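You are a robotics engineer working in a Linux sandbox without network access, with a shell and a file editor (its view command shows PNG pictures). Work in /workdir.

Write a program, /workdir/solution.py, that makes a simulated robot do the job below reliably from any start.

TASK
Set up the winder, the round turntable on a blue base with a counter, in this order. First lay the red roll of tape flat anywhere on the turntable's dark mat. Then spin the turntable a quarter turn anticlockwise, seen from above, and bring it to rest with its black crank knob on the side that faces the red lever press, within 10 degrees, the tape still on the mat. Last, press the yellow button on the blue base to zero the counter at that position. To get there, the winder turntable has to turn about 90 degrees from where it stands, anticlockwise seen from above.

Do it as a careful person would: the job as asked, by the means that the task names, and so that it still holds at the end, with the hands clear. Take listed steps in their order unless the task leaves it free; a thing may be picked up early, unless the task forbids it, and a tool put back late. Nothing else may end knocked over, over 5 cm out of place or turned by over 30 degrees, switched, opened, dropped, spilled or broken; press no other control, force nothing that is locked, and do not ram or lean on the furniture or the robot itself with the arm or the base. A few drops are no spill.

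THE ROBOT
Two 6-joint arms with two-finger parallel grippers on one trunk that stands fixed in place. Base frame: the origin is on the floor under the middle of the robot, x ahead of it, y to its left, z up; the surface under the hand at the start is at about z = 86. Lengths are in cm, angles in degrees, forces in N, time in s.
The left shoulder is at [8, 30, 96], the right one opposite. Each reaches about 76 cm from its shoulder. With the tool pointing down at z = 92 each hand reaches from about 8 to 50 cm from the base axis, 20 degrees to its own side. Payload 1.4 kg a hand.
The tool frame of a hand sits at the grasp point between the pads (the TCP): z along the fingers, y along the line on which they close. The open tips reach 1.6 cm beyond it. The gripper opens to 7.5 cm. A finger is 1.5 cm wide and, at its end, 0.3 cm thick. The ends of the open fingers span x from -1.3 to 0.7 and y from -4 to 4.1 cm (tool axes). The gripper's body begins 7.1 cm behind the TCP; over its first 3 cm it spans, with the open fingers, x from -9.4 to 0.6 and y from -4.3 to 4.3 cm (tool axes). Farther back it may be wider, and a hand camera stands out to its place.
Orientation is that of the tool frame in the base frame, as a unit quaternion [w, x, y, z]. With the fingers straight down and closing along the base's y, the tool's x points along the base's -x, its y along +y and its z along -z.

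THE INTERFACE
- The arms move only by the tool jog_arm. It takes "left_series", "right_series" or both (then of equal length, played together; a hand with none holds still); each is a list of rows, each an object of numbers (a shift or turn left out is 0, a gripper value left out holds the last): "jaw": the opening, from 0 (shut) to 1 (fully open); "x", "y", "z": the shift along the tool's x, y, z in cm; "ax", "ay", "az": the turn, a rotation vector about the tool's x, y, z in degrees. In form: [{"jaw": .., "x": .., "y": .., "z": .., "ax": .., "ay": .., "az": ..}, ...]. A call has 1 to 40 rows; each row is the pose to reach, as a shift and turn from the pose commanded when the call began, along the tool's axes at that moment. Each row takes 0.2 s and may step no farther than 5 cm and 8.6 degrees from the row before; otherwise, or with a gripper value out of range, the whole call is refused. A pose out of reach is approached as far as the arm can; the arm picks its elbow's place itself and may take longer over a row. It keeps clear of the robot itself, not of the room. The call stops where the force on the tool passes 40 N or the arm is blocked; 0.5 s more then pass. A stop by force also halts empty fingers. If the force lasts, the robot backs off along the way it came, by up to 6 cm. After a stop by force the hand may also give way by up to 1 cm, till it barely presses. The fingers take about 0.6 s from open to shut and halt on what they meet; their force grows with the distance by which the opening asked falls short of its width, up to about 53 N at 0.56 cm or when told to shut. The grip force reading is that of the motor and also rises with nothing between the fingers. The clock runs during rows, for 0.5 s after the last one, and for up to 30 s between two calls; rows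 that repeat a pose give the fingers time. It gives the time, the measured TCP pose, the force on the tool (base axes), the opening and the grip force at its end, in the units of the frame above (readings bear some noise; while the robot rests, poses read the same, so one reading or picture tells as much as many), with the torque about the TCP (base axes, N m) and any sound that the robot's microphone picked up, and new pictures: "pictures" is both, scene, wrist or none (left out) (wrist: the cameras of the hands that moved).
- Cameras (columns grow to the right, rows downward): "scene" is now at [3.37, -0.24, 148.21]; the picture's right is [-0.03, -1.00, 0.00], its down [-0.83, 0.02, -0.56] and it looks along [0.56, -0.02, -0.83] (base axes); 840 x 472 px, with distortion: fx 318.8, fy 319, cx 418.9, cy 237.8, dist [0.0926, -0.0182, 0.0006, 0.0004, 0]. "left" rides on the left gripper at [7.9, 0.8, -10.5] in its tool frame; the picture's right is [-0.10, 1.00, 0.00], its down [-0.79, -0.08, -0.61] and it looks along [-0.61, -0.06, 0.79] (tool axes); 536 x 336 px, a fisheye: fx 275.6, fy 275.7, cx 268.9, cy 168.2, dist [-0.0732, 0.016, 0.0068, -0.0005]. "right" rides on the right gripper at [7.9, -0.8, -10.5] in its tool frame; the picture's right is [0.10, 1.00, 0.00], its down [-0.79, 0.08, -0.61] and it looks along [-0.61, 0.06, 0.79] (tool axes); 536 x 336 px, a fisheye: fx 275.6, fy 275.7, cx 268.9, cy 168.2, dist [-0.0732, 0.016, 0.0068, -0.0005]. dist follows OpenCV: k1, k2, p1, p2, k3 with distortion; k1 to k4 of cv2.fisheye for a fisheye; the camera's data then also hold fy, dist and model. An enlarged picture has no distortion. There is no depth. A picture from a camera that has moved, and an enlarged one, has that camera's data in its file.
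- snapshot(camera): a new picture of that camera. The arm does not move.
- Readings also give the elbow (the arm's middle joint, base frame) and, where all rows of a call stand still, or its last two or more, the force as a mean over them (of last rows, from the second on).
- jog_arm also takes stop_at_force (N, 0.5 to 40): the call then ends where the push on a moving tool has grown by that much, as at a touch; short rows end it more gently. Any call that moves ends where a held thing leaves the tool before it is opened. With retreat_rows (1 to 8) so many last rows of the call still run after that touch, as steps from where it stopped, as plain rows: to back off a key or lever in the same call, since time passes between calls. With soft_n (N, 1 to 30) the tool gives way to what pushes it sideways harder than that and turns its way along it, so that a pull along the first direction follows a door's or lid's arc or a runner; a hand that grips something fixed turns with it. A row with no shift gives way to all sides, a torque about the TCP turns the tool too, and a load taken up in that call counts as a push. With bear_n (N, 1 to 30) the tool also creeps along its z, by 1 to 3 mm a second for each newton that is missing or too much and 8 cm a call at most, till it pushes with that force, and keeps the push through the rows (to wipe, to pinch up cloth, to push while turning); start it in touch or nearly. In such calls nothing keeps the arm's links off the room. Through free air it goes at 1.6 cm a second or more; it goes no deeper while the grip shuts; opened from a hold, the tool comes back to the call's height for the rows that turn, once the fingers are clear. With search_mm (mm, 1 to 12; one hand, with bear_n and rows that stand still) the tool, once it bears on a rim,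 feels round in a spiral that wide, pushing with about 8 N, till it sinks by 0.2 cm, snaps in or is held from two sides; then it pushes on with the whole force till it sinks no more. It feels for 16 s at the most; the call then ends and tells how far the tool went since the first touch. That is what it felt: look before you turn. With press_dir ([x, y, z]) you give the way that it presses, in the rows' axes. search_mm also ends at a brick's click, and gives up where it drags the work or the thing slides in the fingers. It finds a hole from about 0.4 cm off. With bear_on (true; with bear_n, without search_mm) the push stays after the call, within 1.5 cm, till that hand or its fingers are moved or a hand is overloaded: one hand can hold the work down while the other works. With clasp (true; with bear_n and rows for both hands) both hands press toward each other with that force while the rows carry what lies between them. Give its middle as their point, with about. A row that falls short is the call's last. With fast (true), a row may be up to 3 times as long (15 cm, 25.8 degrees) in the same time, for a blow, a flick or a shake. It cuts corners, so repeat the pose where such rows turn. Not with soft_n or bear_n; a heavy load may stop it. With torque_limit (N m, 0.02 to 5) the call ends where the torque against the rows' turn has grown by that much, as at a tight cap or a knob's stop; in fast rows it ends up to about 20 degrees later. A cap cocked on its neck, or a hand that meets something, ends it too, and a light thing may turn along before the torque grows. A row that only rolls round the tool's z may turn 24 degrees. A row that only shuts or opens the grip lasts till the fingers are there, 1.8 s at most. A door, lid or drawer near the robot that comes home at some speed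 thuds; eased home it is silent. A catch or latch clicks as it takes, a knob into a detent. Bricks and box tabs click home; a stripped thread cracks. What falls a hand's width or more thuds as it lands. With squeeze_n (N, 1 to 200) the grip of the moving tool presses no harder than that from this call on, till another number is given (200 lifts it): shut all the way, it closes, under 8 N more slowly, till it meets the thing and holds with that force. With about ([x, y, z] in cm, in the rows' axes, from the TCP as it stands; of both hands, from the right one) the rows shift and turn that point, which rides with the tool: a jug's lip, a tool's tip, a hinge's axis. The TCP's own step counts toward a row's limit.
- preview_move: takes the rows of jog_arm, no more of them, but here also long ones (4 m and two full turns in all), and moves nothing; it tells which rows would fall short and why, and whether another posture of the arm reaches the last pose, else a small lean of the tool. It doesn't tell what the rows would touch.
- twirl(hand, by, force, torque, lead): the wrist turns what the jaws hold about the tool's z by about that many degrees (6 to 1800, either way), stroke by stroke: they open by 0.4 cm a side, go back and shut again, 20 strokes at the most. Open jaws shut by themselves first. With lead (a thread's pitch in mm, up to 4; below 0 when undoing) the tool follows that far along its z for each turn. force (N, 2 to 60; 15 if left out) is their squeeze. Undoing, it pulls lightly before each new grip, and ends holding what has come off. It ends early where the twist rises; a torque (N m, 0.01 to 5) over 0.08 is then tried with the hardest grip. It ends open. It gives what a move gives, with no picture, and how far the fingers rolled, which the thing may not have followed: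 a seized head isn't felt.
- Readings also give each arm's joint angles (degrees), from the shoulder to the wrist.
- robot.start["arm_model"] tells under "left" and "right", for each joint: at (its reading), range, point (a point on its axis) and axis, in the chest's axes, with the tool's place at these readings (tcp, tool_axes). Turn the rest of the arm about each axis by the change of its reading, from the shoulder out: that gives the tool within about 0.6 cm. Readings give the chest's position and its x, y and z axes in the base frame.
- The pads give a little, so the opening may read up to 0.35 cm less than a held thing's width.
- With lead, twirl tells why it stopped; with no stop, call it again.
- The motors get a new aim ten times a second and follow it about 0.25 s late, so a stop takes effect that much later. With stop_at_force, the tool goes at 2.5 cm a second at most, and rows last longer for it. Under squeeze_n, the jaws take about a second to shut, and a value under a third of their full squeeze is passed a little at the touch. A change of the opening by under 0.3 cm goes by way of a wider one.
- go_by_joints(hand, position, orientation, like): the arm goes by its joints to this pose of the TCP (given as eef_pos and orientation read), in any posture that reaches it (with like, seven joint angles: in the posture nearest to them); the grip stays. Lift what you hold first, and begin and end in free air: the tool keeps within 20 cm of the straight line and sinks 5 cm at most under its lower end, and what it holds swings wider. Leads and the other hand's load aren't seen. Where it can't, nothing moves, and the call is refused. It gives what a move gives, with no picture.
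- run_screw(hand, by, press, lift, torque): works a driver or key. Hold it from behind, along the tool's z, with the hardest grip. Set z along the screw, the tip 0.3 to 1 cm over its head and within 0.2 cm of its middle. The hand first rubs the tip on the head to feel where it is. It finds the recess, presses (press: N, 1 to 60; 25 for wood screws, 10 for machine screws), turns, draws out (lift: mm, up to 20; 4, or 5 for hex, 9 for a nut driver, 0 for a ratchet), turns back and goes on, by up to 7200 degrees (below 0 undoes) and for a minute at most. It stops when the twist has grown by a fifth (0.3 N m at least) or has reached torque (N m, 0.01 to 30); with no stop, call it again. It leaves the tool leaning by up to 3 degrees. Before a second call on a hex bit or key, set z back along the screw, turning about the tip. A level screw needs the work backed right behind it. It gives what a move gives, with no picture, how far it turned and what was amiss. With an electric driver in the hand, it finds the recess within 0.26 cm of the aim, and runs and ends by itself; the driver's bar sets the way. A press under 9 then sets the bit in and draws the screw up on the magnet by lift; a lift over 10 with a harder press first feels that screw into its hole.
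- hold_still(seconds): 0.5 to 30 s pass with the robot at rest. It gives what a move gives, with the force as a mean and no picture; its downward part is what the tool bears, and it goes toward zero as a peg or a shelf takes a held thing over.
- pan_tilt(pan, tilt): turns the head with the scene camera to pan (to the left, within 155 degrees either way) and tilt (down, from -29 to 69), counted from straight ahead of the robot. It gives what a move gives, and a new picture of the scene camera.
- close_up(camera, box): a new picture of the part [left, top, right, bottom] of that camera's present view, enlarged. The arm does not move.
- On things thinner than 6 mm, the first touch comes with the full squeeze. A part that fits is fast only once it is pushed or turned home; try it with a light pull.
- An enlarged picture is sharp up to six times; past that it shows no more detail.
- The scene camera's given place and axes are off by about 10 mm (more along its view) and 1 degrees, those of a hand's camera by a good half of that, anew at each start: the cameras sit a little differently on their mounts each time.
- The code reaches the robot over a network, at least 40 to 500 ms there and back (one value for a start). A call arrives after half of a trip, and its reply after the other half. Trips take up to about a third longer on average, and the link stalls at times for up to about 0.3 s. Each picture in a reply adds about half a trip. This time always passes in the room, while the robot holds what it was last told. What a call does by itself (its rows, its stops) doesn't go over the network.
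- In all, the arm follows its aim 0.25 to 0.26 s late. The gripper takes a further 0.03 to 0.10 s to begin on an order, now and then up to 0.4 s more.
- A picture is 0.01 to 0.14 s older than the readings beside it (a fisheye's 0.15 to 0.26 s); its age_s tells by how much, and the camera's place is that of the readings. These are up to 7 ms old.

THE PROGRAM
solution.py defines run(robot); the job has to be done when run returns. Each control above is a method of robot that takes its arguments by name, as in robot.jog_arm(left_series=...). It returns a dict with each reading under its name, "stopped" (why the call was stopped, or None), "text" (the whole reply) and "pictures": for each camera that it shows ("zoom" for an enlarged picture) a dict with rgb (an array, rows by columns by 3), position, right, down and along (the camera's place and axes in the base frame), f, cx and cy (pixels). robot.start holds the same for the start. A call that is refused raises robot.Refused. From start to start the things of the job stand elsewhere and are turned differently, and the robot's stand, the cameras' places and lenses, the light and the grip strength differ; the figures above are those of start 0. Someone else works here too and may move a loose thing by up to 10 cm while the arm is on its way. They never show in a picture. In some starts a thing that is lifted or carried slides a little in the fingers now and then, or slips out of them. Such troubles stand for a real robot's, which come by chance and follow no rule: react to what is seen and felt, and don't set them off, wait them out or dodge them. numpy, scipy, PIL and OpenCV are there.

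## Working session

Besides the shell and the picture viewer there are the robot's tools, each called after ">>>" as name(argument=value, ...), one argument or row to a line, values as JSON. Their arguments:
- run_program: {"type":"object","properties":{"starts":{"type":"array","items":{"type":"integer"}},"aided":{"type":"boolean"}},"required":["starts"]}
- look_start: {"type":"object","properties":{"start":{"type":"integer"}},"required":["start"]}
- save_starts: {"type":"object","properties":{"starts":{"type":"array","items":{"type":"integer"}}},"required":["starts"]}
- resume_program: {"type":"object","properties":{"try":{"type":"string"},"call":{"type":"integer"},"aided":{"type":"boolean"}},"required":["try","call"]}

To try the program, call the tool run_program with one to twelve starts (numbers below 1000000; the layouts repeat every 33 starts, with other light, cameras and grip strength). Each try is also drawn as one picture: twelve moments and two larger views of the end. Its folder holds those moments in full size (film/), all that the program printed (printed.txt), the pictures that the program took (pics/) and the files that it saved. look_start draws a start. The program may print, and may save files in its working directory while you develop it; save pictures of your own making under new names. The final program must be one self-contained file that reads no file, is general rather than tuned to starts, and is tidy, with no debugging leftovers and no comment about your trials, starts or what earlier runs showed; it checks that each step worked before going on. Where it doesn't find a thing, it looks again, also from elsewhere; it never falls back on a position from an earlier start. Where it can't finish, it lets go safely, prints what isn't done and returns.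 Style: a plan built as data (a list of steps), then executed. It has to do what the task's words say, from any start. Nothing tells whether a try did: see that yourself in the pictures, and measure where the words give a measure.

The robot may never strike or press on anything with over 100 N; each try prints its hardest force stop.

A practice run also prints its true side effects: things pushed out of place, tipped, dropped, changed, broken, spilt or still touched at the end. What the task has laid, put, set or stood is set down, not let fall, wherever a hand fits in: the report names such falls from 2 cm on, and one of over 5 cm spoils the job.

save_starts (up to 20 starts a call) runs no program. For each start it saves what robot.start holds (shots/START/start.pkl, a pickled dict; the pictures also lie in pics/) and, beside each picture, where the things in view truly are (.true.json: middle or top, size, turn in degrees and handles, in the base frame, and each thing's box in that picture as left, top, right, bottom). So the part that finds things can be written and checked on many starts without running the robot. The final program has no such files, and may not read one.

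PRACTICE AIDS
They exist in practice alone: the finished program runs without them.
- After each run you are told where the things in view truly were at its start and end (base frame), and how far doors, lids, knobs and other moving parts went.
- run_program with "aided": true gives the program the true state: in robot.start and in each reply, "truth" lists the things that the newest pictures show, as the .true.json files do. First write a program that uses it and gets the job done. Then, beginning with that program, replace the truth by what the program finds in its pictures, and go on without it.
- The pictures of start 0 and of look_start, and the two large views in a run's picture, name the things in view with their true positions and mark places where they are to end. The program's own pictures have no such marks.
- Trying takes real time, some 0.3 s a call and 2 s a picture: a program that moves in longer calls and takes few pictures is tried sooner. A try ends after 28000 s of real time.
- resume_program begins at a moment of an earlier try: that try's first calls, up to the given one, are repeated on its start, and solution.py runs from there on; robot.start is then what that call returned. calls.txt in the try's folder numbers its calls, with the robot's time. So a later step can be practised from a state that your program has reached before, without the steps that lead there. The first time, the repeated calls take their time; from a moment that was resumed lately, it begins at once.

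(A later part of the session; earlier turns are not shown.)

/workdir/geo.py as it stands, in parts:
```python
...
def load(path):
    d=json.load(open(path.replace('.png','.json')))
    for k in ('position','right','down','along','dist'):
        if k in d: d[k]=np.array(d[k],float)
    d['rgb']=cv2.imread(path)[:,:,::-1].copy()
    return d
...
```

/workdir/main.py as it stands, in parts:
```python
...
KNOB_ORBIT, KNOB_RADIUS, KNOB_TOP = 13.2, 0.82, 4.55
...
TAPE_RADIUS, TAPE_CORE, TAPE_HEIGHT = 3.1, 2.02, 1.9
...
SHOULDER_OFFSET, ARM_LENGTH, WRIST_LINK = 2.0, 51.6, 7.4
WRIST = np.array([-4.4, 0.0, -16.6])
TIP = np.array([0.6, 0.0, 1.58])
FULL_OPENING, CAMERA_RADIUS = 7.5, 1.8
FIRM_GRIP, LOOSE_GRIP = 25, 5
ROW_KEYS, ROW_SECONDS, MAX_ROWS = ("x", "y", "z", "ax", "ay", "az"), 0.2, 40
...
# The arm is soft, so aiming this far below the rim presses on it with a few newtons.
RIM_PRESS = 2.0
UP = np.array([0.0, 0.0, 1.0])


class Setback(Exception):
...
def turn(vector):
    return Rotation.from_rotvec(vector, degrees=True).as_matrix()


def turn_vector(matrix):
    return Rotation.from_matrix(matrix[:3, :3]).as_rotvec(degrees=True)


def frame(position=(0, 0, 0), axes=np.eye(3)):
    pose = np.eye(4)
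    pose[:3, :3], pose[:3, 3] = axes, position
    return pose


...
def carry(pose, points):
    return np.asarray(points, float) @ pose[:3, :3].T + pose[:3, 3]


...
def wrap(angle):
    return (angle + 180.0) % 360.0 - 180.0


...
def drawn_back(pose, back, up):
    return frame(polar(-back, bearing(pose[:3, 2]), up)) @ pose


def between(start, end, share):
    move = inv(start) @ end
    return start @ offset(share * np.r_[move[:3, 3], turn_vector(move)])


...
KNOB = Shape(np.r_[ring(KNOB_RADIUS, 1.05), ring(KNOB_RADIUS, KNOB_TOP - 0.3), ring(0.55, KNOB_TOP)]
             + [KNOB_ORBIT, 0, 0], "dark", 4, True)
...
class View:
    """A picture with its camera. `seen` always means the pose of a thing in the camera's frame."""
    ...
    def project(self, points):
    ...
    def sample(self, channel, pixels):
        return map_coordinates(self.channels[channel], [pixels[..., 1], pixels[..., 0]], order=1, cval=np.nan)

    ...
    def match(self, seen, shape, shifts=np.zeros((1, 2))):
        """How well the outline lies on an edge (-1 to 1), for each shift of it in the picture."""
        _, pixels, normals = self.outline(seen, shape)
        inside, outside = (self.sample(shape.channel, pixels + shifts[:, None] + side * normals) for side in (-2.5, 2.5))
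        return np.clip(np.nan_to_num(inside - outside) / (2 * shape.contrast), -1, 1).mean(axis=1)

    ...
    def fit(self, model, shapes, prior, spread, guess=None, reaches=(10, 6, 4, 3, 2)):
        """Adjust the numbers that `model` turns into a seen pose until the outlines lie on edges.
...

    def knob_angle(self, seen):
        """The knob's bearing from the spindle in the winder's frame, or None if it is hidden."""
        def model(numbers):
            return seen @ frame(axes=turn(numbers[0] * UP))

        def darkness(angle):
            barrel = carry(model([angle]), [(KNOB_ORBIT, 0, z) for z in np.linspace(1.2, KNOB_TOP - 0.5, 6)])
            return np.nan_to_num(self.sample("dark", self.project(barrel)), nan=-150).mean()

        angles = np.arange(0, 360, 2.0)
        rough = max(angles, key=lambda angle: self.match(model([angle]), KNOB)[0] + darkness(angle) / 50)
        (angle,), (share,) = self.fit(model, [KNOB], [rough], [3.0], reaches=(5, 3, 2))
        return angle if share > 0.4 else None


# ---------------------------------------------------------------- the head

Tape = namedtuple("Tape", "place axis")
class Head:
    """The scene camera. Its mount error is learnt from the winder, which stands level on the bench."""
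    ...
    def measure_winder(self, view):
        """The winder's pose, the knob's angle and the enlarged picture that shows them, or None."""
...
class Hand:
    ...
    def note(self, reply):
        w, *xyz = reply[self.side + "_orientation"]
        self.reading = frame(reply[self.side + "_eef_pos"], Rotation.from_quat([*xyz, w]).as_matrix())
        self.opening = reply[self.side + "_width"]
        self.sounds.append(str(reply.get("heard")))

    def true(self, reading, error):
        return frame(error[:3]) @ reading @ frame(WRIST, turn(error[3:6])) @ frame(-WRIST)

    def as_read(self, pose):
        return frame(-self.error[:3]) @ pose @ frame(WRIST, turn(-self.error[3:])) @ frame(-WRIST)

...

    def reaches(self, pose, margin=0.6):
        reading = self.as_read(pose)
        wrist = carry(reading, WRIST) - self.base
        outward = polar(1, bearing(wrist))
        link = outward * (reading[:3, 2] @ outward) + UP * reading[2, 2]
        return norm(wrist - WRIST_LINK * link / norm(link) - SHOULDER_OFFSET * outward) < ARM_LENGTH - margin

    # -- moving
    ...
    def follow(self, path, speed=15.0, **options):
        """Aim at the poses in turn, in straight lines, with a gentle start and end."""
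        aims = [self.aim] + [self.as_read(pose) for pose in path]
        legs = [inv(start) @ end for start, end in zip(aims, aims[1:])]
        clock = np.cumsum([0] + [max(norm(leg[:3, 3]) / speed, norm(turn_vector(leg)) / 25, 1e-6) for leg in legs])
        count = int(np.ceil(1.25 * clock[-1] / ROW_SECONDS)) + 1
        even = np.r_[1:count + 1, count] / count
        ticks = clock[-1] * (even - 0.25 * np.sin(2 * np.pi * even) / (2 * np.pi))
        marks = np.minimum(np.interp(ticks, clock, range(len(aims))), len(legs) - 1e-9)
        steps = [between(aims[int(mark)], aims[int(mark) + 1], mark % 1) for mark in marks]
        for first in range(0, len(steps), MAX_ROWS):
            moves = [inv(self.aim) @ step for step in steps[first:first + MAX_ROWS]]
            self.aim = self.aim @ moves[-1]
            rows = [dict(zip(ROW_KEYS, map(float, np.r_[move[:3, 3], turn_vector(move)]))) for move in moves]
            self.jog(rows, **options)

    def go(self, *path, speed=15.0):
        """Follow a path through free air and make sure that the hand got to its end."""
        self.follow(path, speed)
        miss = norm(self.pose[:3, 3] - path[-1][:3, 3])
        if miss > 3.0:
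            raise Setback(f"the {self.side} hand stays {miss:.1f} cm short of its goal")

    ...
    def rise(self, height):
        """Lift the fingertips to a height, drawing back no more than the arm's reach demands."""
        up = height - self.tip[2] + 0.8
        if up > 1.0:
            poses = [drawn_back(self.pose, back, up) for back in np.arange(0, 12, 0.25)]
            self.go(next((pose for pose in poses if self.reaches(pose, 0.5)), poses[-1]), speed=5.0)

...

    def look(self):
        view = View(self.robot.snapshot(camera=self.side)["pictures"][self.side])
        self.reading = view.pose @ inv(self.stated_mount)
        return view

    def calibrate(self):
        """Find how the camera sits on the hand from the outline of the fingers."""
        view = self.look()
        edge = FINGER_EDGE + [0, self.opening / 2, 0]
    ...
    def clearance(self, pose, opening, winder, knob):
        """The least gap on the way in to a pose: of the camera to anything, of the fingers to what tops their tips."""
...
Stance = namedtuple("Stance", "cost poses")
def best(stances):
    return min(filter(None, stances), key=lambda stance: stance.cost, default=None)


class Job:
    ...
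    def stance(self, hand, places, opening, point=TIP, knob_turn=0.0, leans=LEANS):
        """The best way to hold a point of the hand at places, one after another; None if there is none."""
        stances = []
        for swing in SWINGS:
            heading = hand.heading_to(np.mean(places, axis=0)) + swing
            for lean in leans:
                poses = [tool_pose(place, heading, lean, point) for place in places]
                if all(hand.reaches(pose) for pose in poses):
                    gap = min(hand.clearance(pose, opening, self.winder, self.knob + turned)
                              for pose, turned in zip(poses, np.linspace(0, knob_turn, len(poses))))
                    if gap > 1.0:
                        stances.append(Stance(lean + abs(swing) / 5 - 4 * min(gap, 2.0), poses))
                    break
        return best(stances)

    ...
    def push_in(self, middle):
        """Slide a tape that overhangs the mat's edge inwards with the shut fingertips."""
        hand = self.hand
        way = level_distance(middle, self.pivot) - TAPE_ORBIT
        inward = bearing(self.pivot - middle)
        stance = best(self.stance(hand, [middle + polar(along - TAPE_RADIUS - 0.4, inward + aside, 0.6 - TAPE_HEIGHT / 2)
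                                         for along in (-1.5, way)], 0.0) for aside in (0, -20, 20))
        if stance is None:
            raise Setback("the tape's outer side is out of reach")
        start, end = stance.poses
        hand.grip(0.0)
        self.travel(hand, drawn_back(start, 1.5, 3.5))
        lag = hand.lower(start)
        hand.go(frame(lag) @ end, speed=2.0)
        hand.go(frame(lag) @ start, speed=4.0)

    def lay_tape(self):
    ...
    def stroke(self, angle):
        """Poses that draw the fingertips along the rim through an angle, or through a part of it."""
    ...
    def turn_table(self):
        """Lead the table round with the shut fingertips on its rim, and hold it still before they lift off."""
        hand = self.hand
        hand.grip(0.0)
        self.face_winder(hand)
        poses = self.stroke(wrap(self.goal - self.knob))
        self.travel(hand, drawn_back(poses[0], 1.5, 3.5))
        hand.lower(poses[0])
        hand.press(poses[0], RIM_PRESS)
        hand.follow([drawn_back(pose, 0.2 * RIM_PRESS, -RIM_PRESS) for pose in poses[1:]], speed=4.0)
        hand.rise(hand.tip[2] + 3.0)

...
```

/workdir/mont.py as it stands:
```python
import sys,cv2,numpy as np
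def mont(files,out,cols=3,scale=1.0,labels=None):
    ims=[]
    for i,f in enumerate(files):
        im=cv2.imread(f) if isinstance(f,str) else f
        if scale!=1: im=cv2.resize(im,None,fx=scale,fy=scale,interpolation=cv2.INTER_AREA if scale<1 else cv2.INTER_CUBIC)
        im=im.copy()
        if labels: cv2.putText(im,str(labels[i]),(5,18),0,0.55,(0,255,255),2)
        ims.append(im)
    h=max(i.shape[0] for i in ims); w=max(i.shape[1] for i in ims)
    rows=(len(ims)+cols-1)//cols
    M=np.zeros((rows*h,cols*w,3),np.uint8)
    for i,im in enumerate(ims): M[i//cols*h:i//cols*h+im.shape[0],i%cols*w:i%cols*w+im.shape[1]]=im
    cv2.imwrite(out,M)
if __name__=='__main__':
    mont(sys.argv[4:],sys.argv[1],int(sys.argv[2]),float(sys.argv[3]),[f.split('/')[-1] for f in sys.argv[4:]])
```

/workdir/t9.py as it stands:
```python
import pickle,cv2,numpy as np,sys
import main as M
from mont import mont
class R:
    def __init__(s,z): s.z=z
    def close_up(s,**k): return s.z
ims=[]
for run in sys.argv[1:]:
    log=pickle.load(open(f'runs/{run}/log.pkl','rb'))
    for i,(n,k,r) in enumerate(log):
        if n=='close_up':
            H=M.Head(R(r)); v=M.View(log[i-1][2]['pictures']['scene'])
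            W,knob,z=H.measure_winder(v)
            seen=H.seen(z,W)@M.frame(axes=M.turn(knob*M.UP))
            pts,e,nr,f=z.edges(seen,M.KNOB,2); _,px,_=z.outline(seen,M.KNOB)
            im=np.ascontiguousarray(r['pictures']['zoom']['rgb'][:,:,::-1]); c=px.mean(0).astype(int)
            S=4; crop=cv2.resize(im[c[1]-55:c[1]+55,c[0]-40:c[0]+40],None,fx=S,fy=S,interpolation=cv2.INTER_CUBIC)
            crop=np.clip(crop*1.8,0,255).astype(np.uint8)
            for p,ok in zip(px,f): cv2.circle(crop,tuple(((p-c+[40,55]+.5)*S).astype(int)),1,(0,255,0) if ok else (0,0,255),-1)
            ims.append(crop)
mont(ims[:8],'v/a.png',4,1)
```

```bash
cd /workdir && python3 t9.py 012_start15 012_start0 && cat runs/012_start15/notes.txt | grep -v '^  #' | cut -c1-220; ls runs/013_start25 runs/015_start4
```

```text
inspect (array([76.92, 14.03, 91.3 ]), 0.6) knob 180.0 [0.92] tape [-21.89  -0.7   -4.47] [-0.01  0.01  1.  ] 21.9 [1. 1.] (0.6s)
sight_winder [ 0.16  0.93 -0.3  -1.4   2.82 -0.26] [0.88 1.  ] [ 52.18  21.07 100.5 ] head -10.0 lean 42.7 (0.1s)
sight_tape [1. 1.] tape [54.68 13.2  87.08] (0.1s)
sight_tape [1. 1.] tape [54.69 13.26 87.03] (0.1s)
lower [54.01 13.49 87.81] head -19.0 lean 46.0 miss [-0.04 -0.   -0.02] tip [54.64 13.27 86.26] (0.0s)
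sight_held_tape [ 1.02 -0.    1.6 ] (0.0s)
spot_on_mat [71.55 19.54 94.04] head -9.1 lean 52.0 spot [-4.7   5.45  0.95] gap 1.8 (0.3s)
sight_held_tape [ 0.98 -0.    1.58] (0.0s)
spot_on_mat [71.54 19.54 94.  ] head -9.1 lean 52.0 spot [-4.7   5.45  0.95] gap 1.8 (0.3s)
lower [71.54 19.54 94.  ] head -9.1 lean 52.0 miss [ 0.03 -0.04  0.54] tip [72.44 19.36 93.1 ] (0.0s)
press tip [73.07 19.29 92.94] aim [72.21 19.44 91.55] (0.0s)
inspect (array([76.92, 14.03, 91.3 ]), 0.6) knob 178.7 [0.94] tape [-4.14  4.78  1.1 ] [-0.01 -0.    1.  ] 6.3 [1. 1.] (0.5s)
sight_winder [ 0.15  0.89 -0.42 -1.48  2.89 -0.35] [0.91 1.  ] [ 52.52  19.83 101.2 ] head -11.9 lean 45.7 (0.1s)
stroke 91.3 [69.5  25.08 92.63] head -12.7 lean 46.0 from 121.1 to -147.6 (0.5s)
lower [69.5  25.08 92.63] head -12.7 lean 46.0 miss [0.25 0.01 0.26] tip [70.48 24.93 91.37] (0.0s)
press tip [71.17 25.23 91.41] aim [69.81 25.01 89.1 ] (0.0s)
inspect (array([76.92, 14.03, 91.3 ]), 0.6) knob 264.4 [0.47] tape [-5.06 -4.05  1.2 ] [-0.01 -0.    1.  ] 6.5 [1. 1.] (0.5s)
sight_winder [ 0.16  0.78 -0.32 -1.63  2.78 -0.41] [0.93 1.  ] [ 52.53  19.7  101.34] head -11.5 lean 45.8 (0.1s)
stroke 5.6 [63.89 17.61 92.63] head -12.7 lean 46.0 from 164.0 to 169.6 (0.4s)
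lower [63.89 17.61 92.63] head -12.7 lean 46.0 miss [ 0.12 -0.01  0.27] tip [64.72 17.45 91.37] (0.0s)
press tip [65.19 17.32 91.37] aim [64.2  17.54 89.1 ] (0.0s)
inspect (array([76.92, 14.03, 91.3 ]), 0.6) knob 267.4 [0.62] tape [-4.82 -4.27  1.16] [-0.01 -0.    1.  ] 6.4 [1. 1.] (0.4s)
sight_winder [ 0.15  0.79 -0.32 -1.58  2.8  -0.39] [0.89 1.  ] [ 52.62  19.81 101.36] head -11.8 lean 45.8 (0.1s)
sight_winder [ 0.33  0.66 -0.41 -1.8   2.83 -0.54] [0.76 1.  ] [59.01 11.25 95.47] head -18.9 lean 40.7 (0.1s)
lower [60.15 10.63 91.65] head -19.7 lean 40.0 miss [ 0.24 -0.02  0.52] tip [60.93 10.43 90.58] (0.0s)
press tip [60.95 10.45 89.92] aim [60.35 10.56 88.35] (0.0s)
press tip [60.96 10.48 89.87] aim [60.22 10.61 87.65] (0.0s)
inspect (array([76.92, 14.03, 91.3 ]), 0.6) knob 267.2 [0.56] tape [-4.81 -4.27  1.15] [-0.01 -0.    1.  ] 6.4 [1. 1.] (0.5s)
runs/013_start25:
calls.txt
exp.pkl
film
film.png
pics
printed.txt
solution.py

runs/015_start4:
calls.txt
film
film.png
pics
printed.txt
solution.py
```

View /workdir/v/a.png

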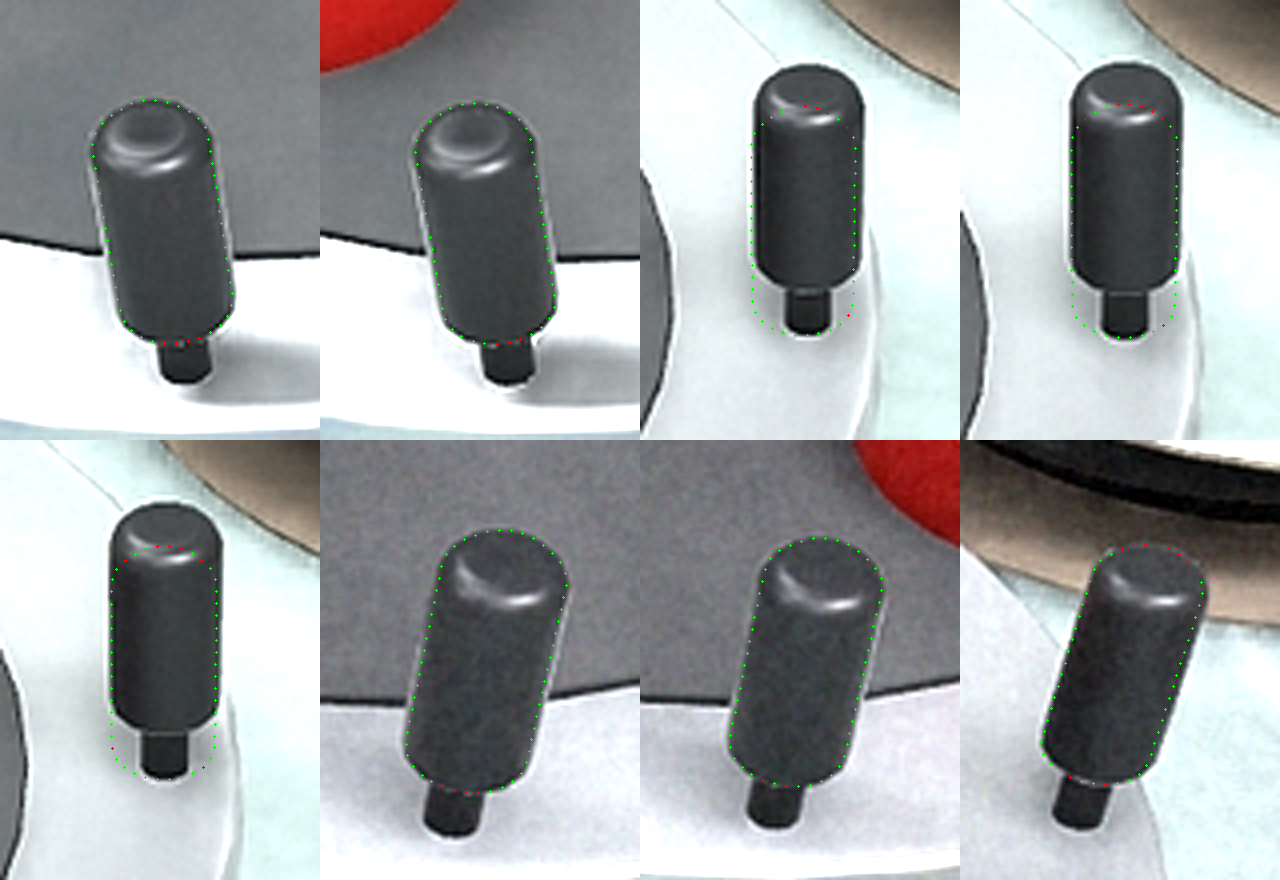

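```bash
cd /workdir && cp main.py main_v3.py && python3 - <<'EOF'
import re
s=open('main.py').read()
old=s[s.index('    def knob_angle(self, seen):'):s.index('# ---------------------------------------------------------------- the head')]
new='''    def knob_angle(self, seen):
        """The knob's bearing from the spindle in the winder's frame, or None if it is hidden."""
        def model(numbers):
            return seen @ frame(axes=turn(numbers[0] * UP)) @ frame([numbers[1], 0, 0])

        def likeness(angle):
            barrel = carry(model([angle, 0]), [(KNOB_ORBIT, 0, z) for z in np.linspace(0, KNOB_TOP - 0.5, 8)])
            darkness = np.nan_to_num(self.sample("dark", self.project(barrel)), nan=-150).mean()
            return self.match(model([angle, 0]), KNOB)[0] + darkness / 50

        rough = max(np.arange(0, 360, 2.0), key=likeness)
        fits = [self.fit(model, [KNOB], [rough + aside, 0], [3.0, 0.3], reaches=(5, 3, 2)) for aside in range(-6, 7, 3)]
        (angle, _), (share,) = max(fits, key=lambda fit: fit[1])
        return angle if share > 0.55 else None


'''
s=s.replace(old,new)
open('main.py','w').write(s)
EOF
cat > t13.py <<'EOF'
import pickle,cv2,numpy as np,sys,glob,re,time
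import main as M
np.set_printoptions(precision=2,suppress=True)
F=[]
f0=M.View.fit
def f1(s,*a,**k):
    r=f0(s,*a,**k); F.append(r); return r
M.View.fit=f1
class R:
    def __init__(s,z): s.z=z
    def close_up(s,**k): return s.z
for run in sys.argv[1:]:
    log=pickle.load(open(f'{run}/log.pkl','rb'))
    out=[]
    for i,(n,k,r) in enumerate(log):
        if n=='close_up':
            F.clear()
            H=M.Head(R(r)); v=M.View(log[i-1][2]['pictures']['scene'])
            m=H.measure_winder(v)
            c=sorted([(round(f[1][0],2),round(f[0][0],1),round(f[0][1],2)) for f in F if len(f[0])==2])[::-1]
            other=[x for x in c if abs(x[1]-c[0][1])>1]
            out.append('%s/%s/%s(%s)'%(c[0][1],c[0][0],c[0][2],other[0][0] if other else '-') if c else 'none')
    print(run,' '.join(out))
EOF
python3 t13.py runs/011_* runs/012_*
```

```text
runs/011_start0 180.0/0.95/-0.01(0.12) 152.3/0.94/0.0(0.09) 262.6/1.0/0.05(0.65) 267.5/0.84/0.06(0.69) 267.5/0.84/0.06(0.65)
runs/011_start15 180.0/0.96/-0.01(0.21) 200.1/0.91/0.03(0.17) 266.5/0.96/0.02(0.68) 274.0/0.98/0.02(0.77) 274.0/0.96/0.02(0.73)
runs/011_start17 179.9/0.94/0.0(0.14) 179.9/0.94/-0.0(0.08) 179.9/0.96/-0.01(0.1) 179.9/0.96/-0.0(0.1) 179.9/0.92/0.0(0.1) 179.9/0.94/-0.0(0.1) 181.5/0.94/0.0(0.12) 267.5/0.96/0.04(0.61) 267.5/0.96/0.04(0.63)
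runs/011_start21 180.0/0.93/-0.0(0.09) 195.3/0.88/0.05(0.17) 268.8/0.94/0.03(0.67) 272.7/0.96/0.03(0.67) 272.6/0.96/0.03(0.71)
runs/011_start25 179.9/0.93/-0.0(0.1) none 205.5/0.25/-0.34(0.2) none none 185.8/0.96/-0.0(0.11) 185.8/0.93/0.01(0.15) none 185.8/0.93/0.0(0.11) 186.0/0.93/0.0(0.22) 185.9/0.89/0.01(0.22)
runs/011_start4 179.9/0.96/0.0(0.11) 180.0/0.93/-0.0(0.09) 179.9/0.94/0.01(0.09) 179.9/0.93/0.01(0.09) 179.9/0.94/0.01(0.09) 179.9/0.94/0.01(0.11) 179.9/0.94/0.01(0.09)
runs/011_start5 180.0/0.95/-0.01(0.11) 136.2/0.94/-0.0(0.08) 136.1/0.9/-0.0(0.13) 136.1/0.94/0.0(0.17) 200.6/0.94/0.04(0.19) 267.0/0.87/0.05(0.56) 267.0/0.83/0.07(0.63)
runs/011_start7 180.0/0.92/-0.01(0.12) 180.2/0.94/-0.0(0.09) 267.1/0.98/0.03(0.69) 267.2/0.98/0.03(0.71)
runs/012_start0 179.9/0.93/-0.0(0.11) 180.1/0.94/-0.0(0.13) 266.7/0.85/0.06(0.72) 266.6/0.85/0.05(0.72)
runs/012_start15 180.0/0.92/-0.01(0.23) 178.7/0.94/-0.0(0.12) 269.3/0.96/0.02(0.65) 272.1/0.94/0.02(0.7) 272.1/0.94/0.02(0.66)
runs/012_start2 180.0/0.96/-0.0(0.09) 179.8/0.98/-0.0(0.15) 268.3/0.87/0.04(0.68) 268.2/0.87/0.04(0.74)
runs/012_start25 179.9/0.93/0.01(0.1) 180.2/0.95/-0.0(0.13) 176.6/0.95/-0.0(0.15) 170.7/0.93/0.0(0.16) 165.7/0.93/-0.0(0.09) 163.3/0.94/0.0(0.09) 262.6/0.91/0.06(0.69) 266.4/0.85/0.05(0.59) 266.4/0.83/0.06(0.65) 266.4/0.85/0.06(0.69)
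runs/012_start4 179.9/0.94/0.0(0.08) 180.6/0.93/0.0(0.07) 177.8/0.93/0.0(0.09) 262.1/1.0/0.03(0.68) 266.1/0.87/0.04(0.62) 266.1/0.87/0.04(0.62)
runs/012_start5 179.9/0.95/-0.01(0.09) 182.0/0.94/-0.01(0.11) 266.3/0.82/0.05(0.67) 266.3/0.82/0.05(0.65)
```

```bash
cd /workdir && python3 - <<'EOF'
s=open('main.py').read()
def rep(a,b,n=1):
    global s
    assert s.count(a)==n,(a,s.count(a))
    s=s.replace(a,b)
rep('''WRIST = np.array([-4.4, 0.0, -16.6])
''','''WRIST = np.array([-4.4, 0.0, -16.6])
# With its elbow nearly straight the arm is slow and falls short of what it reads.
LEAST_BEND, EASY_BEND = 21.0, 32.0
''')
rep('''    def reaches(self, pose, margin=0.6):
        reading = self.as_read(pose)
''','''    def bend(self, pose):
        """How far from straight the elbow is in a pose; zero if the pose is out of reach."""
        reading = self.as_read(pose)
''')
rep('''        return norm(wrist - WRIST_LINK * link / norm(link) - SHOULDER_OFFSET * outward) < ARM_LENGTH - margin
''','''        span = norm(wrist - WRIST_LINK * link / norm(link) - SHOULDER_OFFSET * outward)
        return 2 * np.degrees(np.arccos(min(span / ARM_LENGTH, 1.0)))
''')
old=s[s.index('        aims = [self.aim] + [self.as_read(pose) for pose in path]'):s.index('        for first in range(0, len(steps), MAX_ROWS):')]
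rep(old,'''        corners = [self.true(self.aim, self.error), *path]
        poses = [between(*leg, share) for leg in zip(corners, path) for share in (0, 0.25, 0.5, 0.75)] + corners[-1:]
        clock = np.cumsum([0] + [max(norm((end - start)[:3, 3]) / speed, norm(turn_vector(inv(start) @ end)) / 25,
                                     abs(self.bend(end) - self.bend(start)) / 40, 1e-6)
                                 for start, end in zip(poses, poses[1:])])
        count = int(np.ceil(1.25 * clock[-1] / ROW_SECONDS)) + 1
        even = np.r_[1:count + 1, count] / count
        ticks = clock[-1] * (even - 0.25 * np.sin(2 * np.pi * even) / (2 * np.pi))
        marks = np.minimum(np.interp(ticks, clock, range(len(poses))), len(poses) - 1 - 1e-9)
        steps = [self.as_read(between(poses[int(mark)], poses[int(mark) + 1], mark % 1)) for mark in marks]
''')
rep('''pose for pose in poses if self.reaches(pose, 0.5))''','''pose for pose in poses if self.bend(pose) > LEAST_BEND - 2)''')
rep('''    def look(self):
        view =''','''    def look(self):
        """A picture from the hand's camera, once the arm has come to rest."""
        for _ in range(4):
            before = self.tip
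            self.note(self.robot.hold_still(seconds=0.5))
            if norm(self.tip - before) < 0.1:
                break
        view =''')
old=s[s.index("                if all(hand.reaches(pose) for pose in poses):"):s.index("        return best(stances)")]
rep(old,'''                strain = EASY_BEND - min(EASY_BEND, *map(hand.bend, poses))
                if strain > EASY_BEND - LEAST_BEND:
                    continue
                gap = min(hand.clearance(pose, opening, self.winder, self.knob + turned)
                          for pose, turned in zip(poses, np.linspace(0, knob_turn, len(poses))))
                if gap > 1.0:
                    stances.append(Stance(lean + abs(swing) / 5 + strain - 4 * min(gap, 2.0), poses))
                if not strain:
                    break
''')
rep('''inward + aside, 0.6 - TAPE_HEIGHT / 2)''','''inward + aside, 0.5 - TAPE_HEIGHT / 2)''')
rep('''        hand.go(frame(lag) @ start, speed=4.0)
''','''        hand.go(drawn_back(end, 2.0, 3.0), speed=4.0)
''')
rep('''        poses = self.stroke(wrap(self.goal - self.knob))
''','''        angle = wrap(self.goal - self.knob)
        poses = self.stroke(angle + np.sign(angle) * STROKE_LOSS)
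''')
rep('''RIM_PRESS = 2.0
''','''RIM_PRESS = 2.0
# The fingertips trail their aim along the rim by about this angle.
STROKE_LOSS = 2.0
''')
open('main.py','w').write(s)
EOF
grep -n "reaches(" main.py; python3 t12.py
```

```text
(77, -17) 0 0 spot r 7.2 at 232 head 6 (arm 10) lean 54 gap 1.3 | stroke 145..235 head 10 lean 46 0.5s 1.0s
(77, -17) -2 -6 spot r 7.2 at 238 head 16 (arm 10) lean 64 gap 1.4 | stroke 145..235 head 10 lean 52 0.5s 0.9s
(77, -17) 2 6 spot r 7.2 at 232 head 6 (arm 10) lean 48 gap 1.5 | stroke 145..235 head 10 lean 46 0.4s 0.5s
(77, -17) -3 -6 spot r 7.2 at 238 head 16 (arm 10) lean 66 gap 1.4 | stroke 145..235 head 10 lean 56 0.4s 0.8s
(77, -17) -2 0 spot r 7.2 at 238 head 16 (arm 10) lean 62 gap 1.5 | stroke 145..235 head 10 lean 52 0.5s 1.0s
(77, -7) 0 0 spot r 7.2 at 234 head 24 (arm 18) lean 60 gap 2.0 | stroke 153..243 head 18 lean 52 0.5s 0.9s
(77, -7) -2 -6 spot r 7.2 at 234 head 24 (arm 18) lean 66 gap 2.0 | stroke 153..243 head 18 lean 58 0.4s 0.6s
(77, -7) 2 6 spot r 7.2 at 240 head 14 (arm 18) lean 54 gap 1.9 | stroke 153..243 head 18 lean 46 0.3s 0.7s
(77, -7) -3 -6 spot r 7.2 at 228 head 25 (arm 18) lean 68 gap 1.5 | stroke 153..243 head 18 lean 60 0.3s 0.5s
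(77, -7) -2 0 spot r 7.2 at 234 head 24 (arm 18) lean 66 gap 2.0 | stroke 153..243 head 18 lean 56 0.4s 0.6s
(82, -12) 0 0 spot r 7.2 at 229 head 20 (arm 13) lean 70 gap 1.0 | stroke 148..238 head 13 lean 60 0.3s 0.7s
(82, -12) -2 -6 spot r 8.6 at 223 head 20 (arm 13) lean 70 gap 1.4 | stroke 148..238 head 13 lean 66 0.7s 0.5s
(82, -12) 2 6 spot r 7.2 at 235 head 20 (arm 13) lean 64 gap 1.6 | stroke 148..238 head 13 lean 54 0.5s 0.6s
(82, -12) -3 -6 spot r 9.4 at 217 head 20 (arm 13) lean 70 gap 1.3 | stroke 148..238 head 13 lean 68 0.7s 0.3s
(82, -12) -2 0 spot r 8.6 at 223 head 20 (arm 13) lean 70 gap 1.4 | stroke 148..238 head 13 lean 66 0.7s 0.5s
(82, -17) 0 0 spot r 7.2 at 238 head 15 (arm 10) lean 70 gap 1.3 | stroke 145..235 head 10 lean 58 0.3s 0.7s
(82, -17) -2 -6 spot r 8.6 at 226 head 16 (arm 10) lean 70 gap 1.1 | stroke 145..235 head 10 lean 64 1.0s 0.6s
(82, -17) 2 6 spot r 7.2 at 244 head 15 (arm 10) lean 64 gap 1.8 | stroke 145..235 head 10 lean 52 0.6s 1.0s
(82, -17) -3 -6 spot r 9.4 at 220 head 16 (arm 10) lean 70 gap 1.2 | stroke 145..235 head 10 lean 66 0.9s 0.4s
(82, -17) -2 0 spot r 7.8 at 232 head 16 (arm 10) lean 70 gap 1.1 | stroke 145..235 head 10 lean 64 0.7s 0.7s
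(77, 3) 0 0 spot r 7.2 at 117 head -17 (arm -21) lean 64 gap 2.0 | stroke 114..204 head -21 lean 56 0.5s 1.0s
(77, 3) -2 -6 spot r 7.2 at 135 head -28 (arm -21) lean 68 gap 1.7 | stroke 114..204 head -21 lean 62 0.4s 0.9s
(77, 3) 2 6 spot r 7.2 at 123 head -17 (arm -21) lean 56 gap 1.6 | stroke 114..204 head -21 lean 50 0.6s 1.2s
(77, 3) -3 -6 spot r 7.2 at 141 head -29 (arm -21) lean 70 gap 1.2 | stroke 114..204 head -21 lean 64 0.3s 0.7s
(77, 3) -2 0 spot r 7.2 at 123 head -17 (arm -21) lean 68 gap 1.4 | stroke 114..204 head -21 lean 60 0.4s 0.8s
(77, 13) 0 0 spot r 7.2 at 125 head -9 (arm -13) lean 56 gap 1.2 | stroke 122..212 head -13 lean 48 0.6s 1.0s
(77, 13) -2 -6 spot r 7.2 at 125 head -19 (arm -13) lean 64 gap 1.6 | stroke 122..212 head -13 lean 54 0.5s 0.9s
(77, 13) 2 6 spot r 7.2 at 125 head -9 (arm -13) lean 50 gap 1.9 | stroke 122..212 head -13 lean 46 0.5s 0.9s
(77, 13) -3 -6 spot r 7.2 at 119 head -19 (arm -13) lean 68 gap 1.9 | stroke 122..212 head -13 lean 58 0.5s 0.9s
(77, 13) -2 0 spot r 7.2 at 119 head -19 (arm -13) lean 64 gap 2.1 | stroke 122..212 head -13 lean 54 0.9s 1.4s
```

```bash
cd /workdir && cat main.py devtail.py > solution.py && python3 -c "import solution" && rm -f notes.txt
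```

```text
(no output)
```

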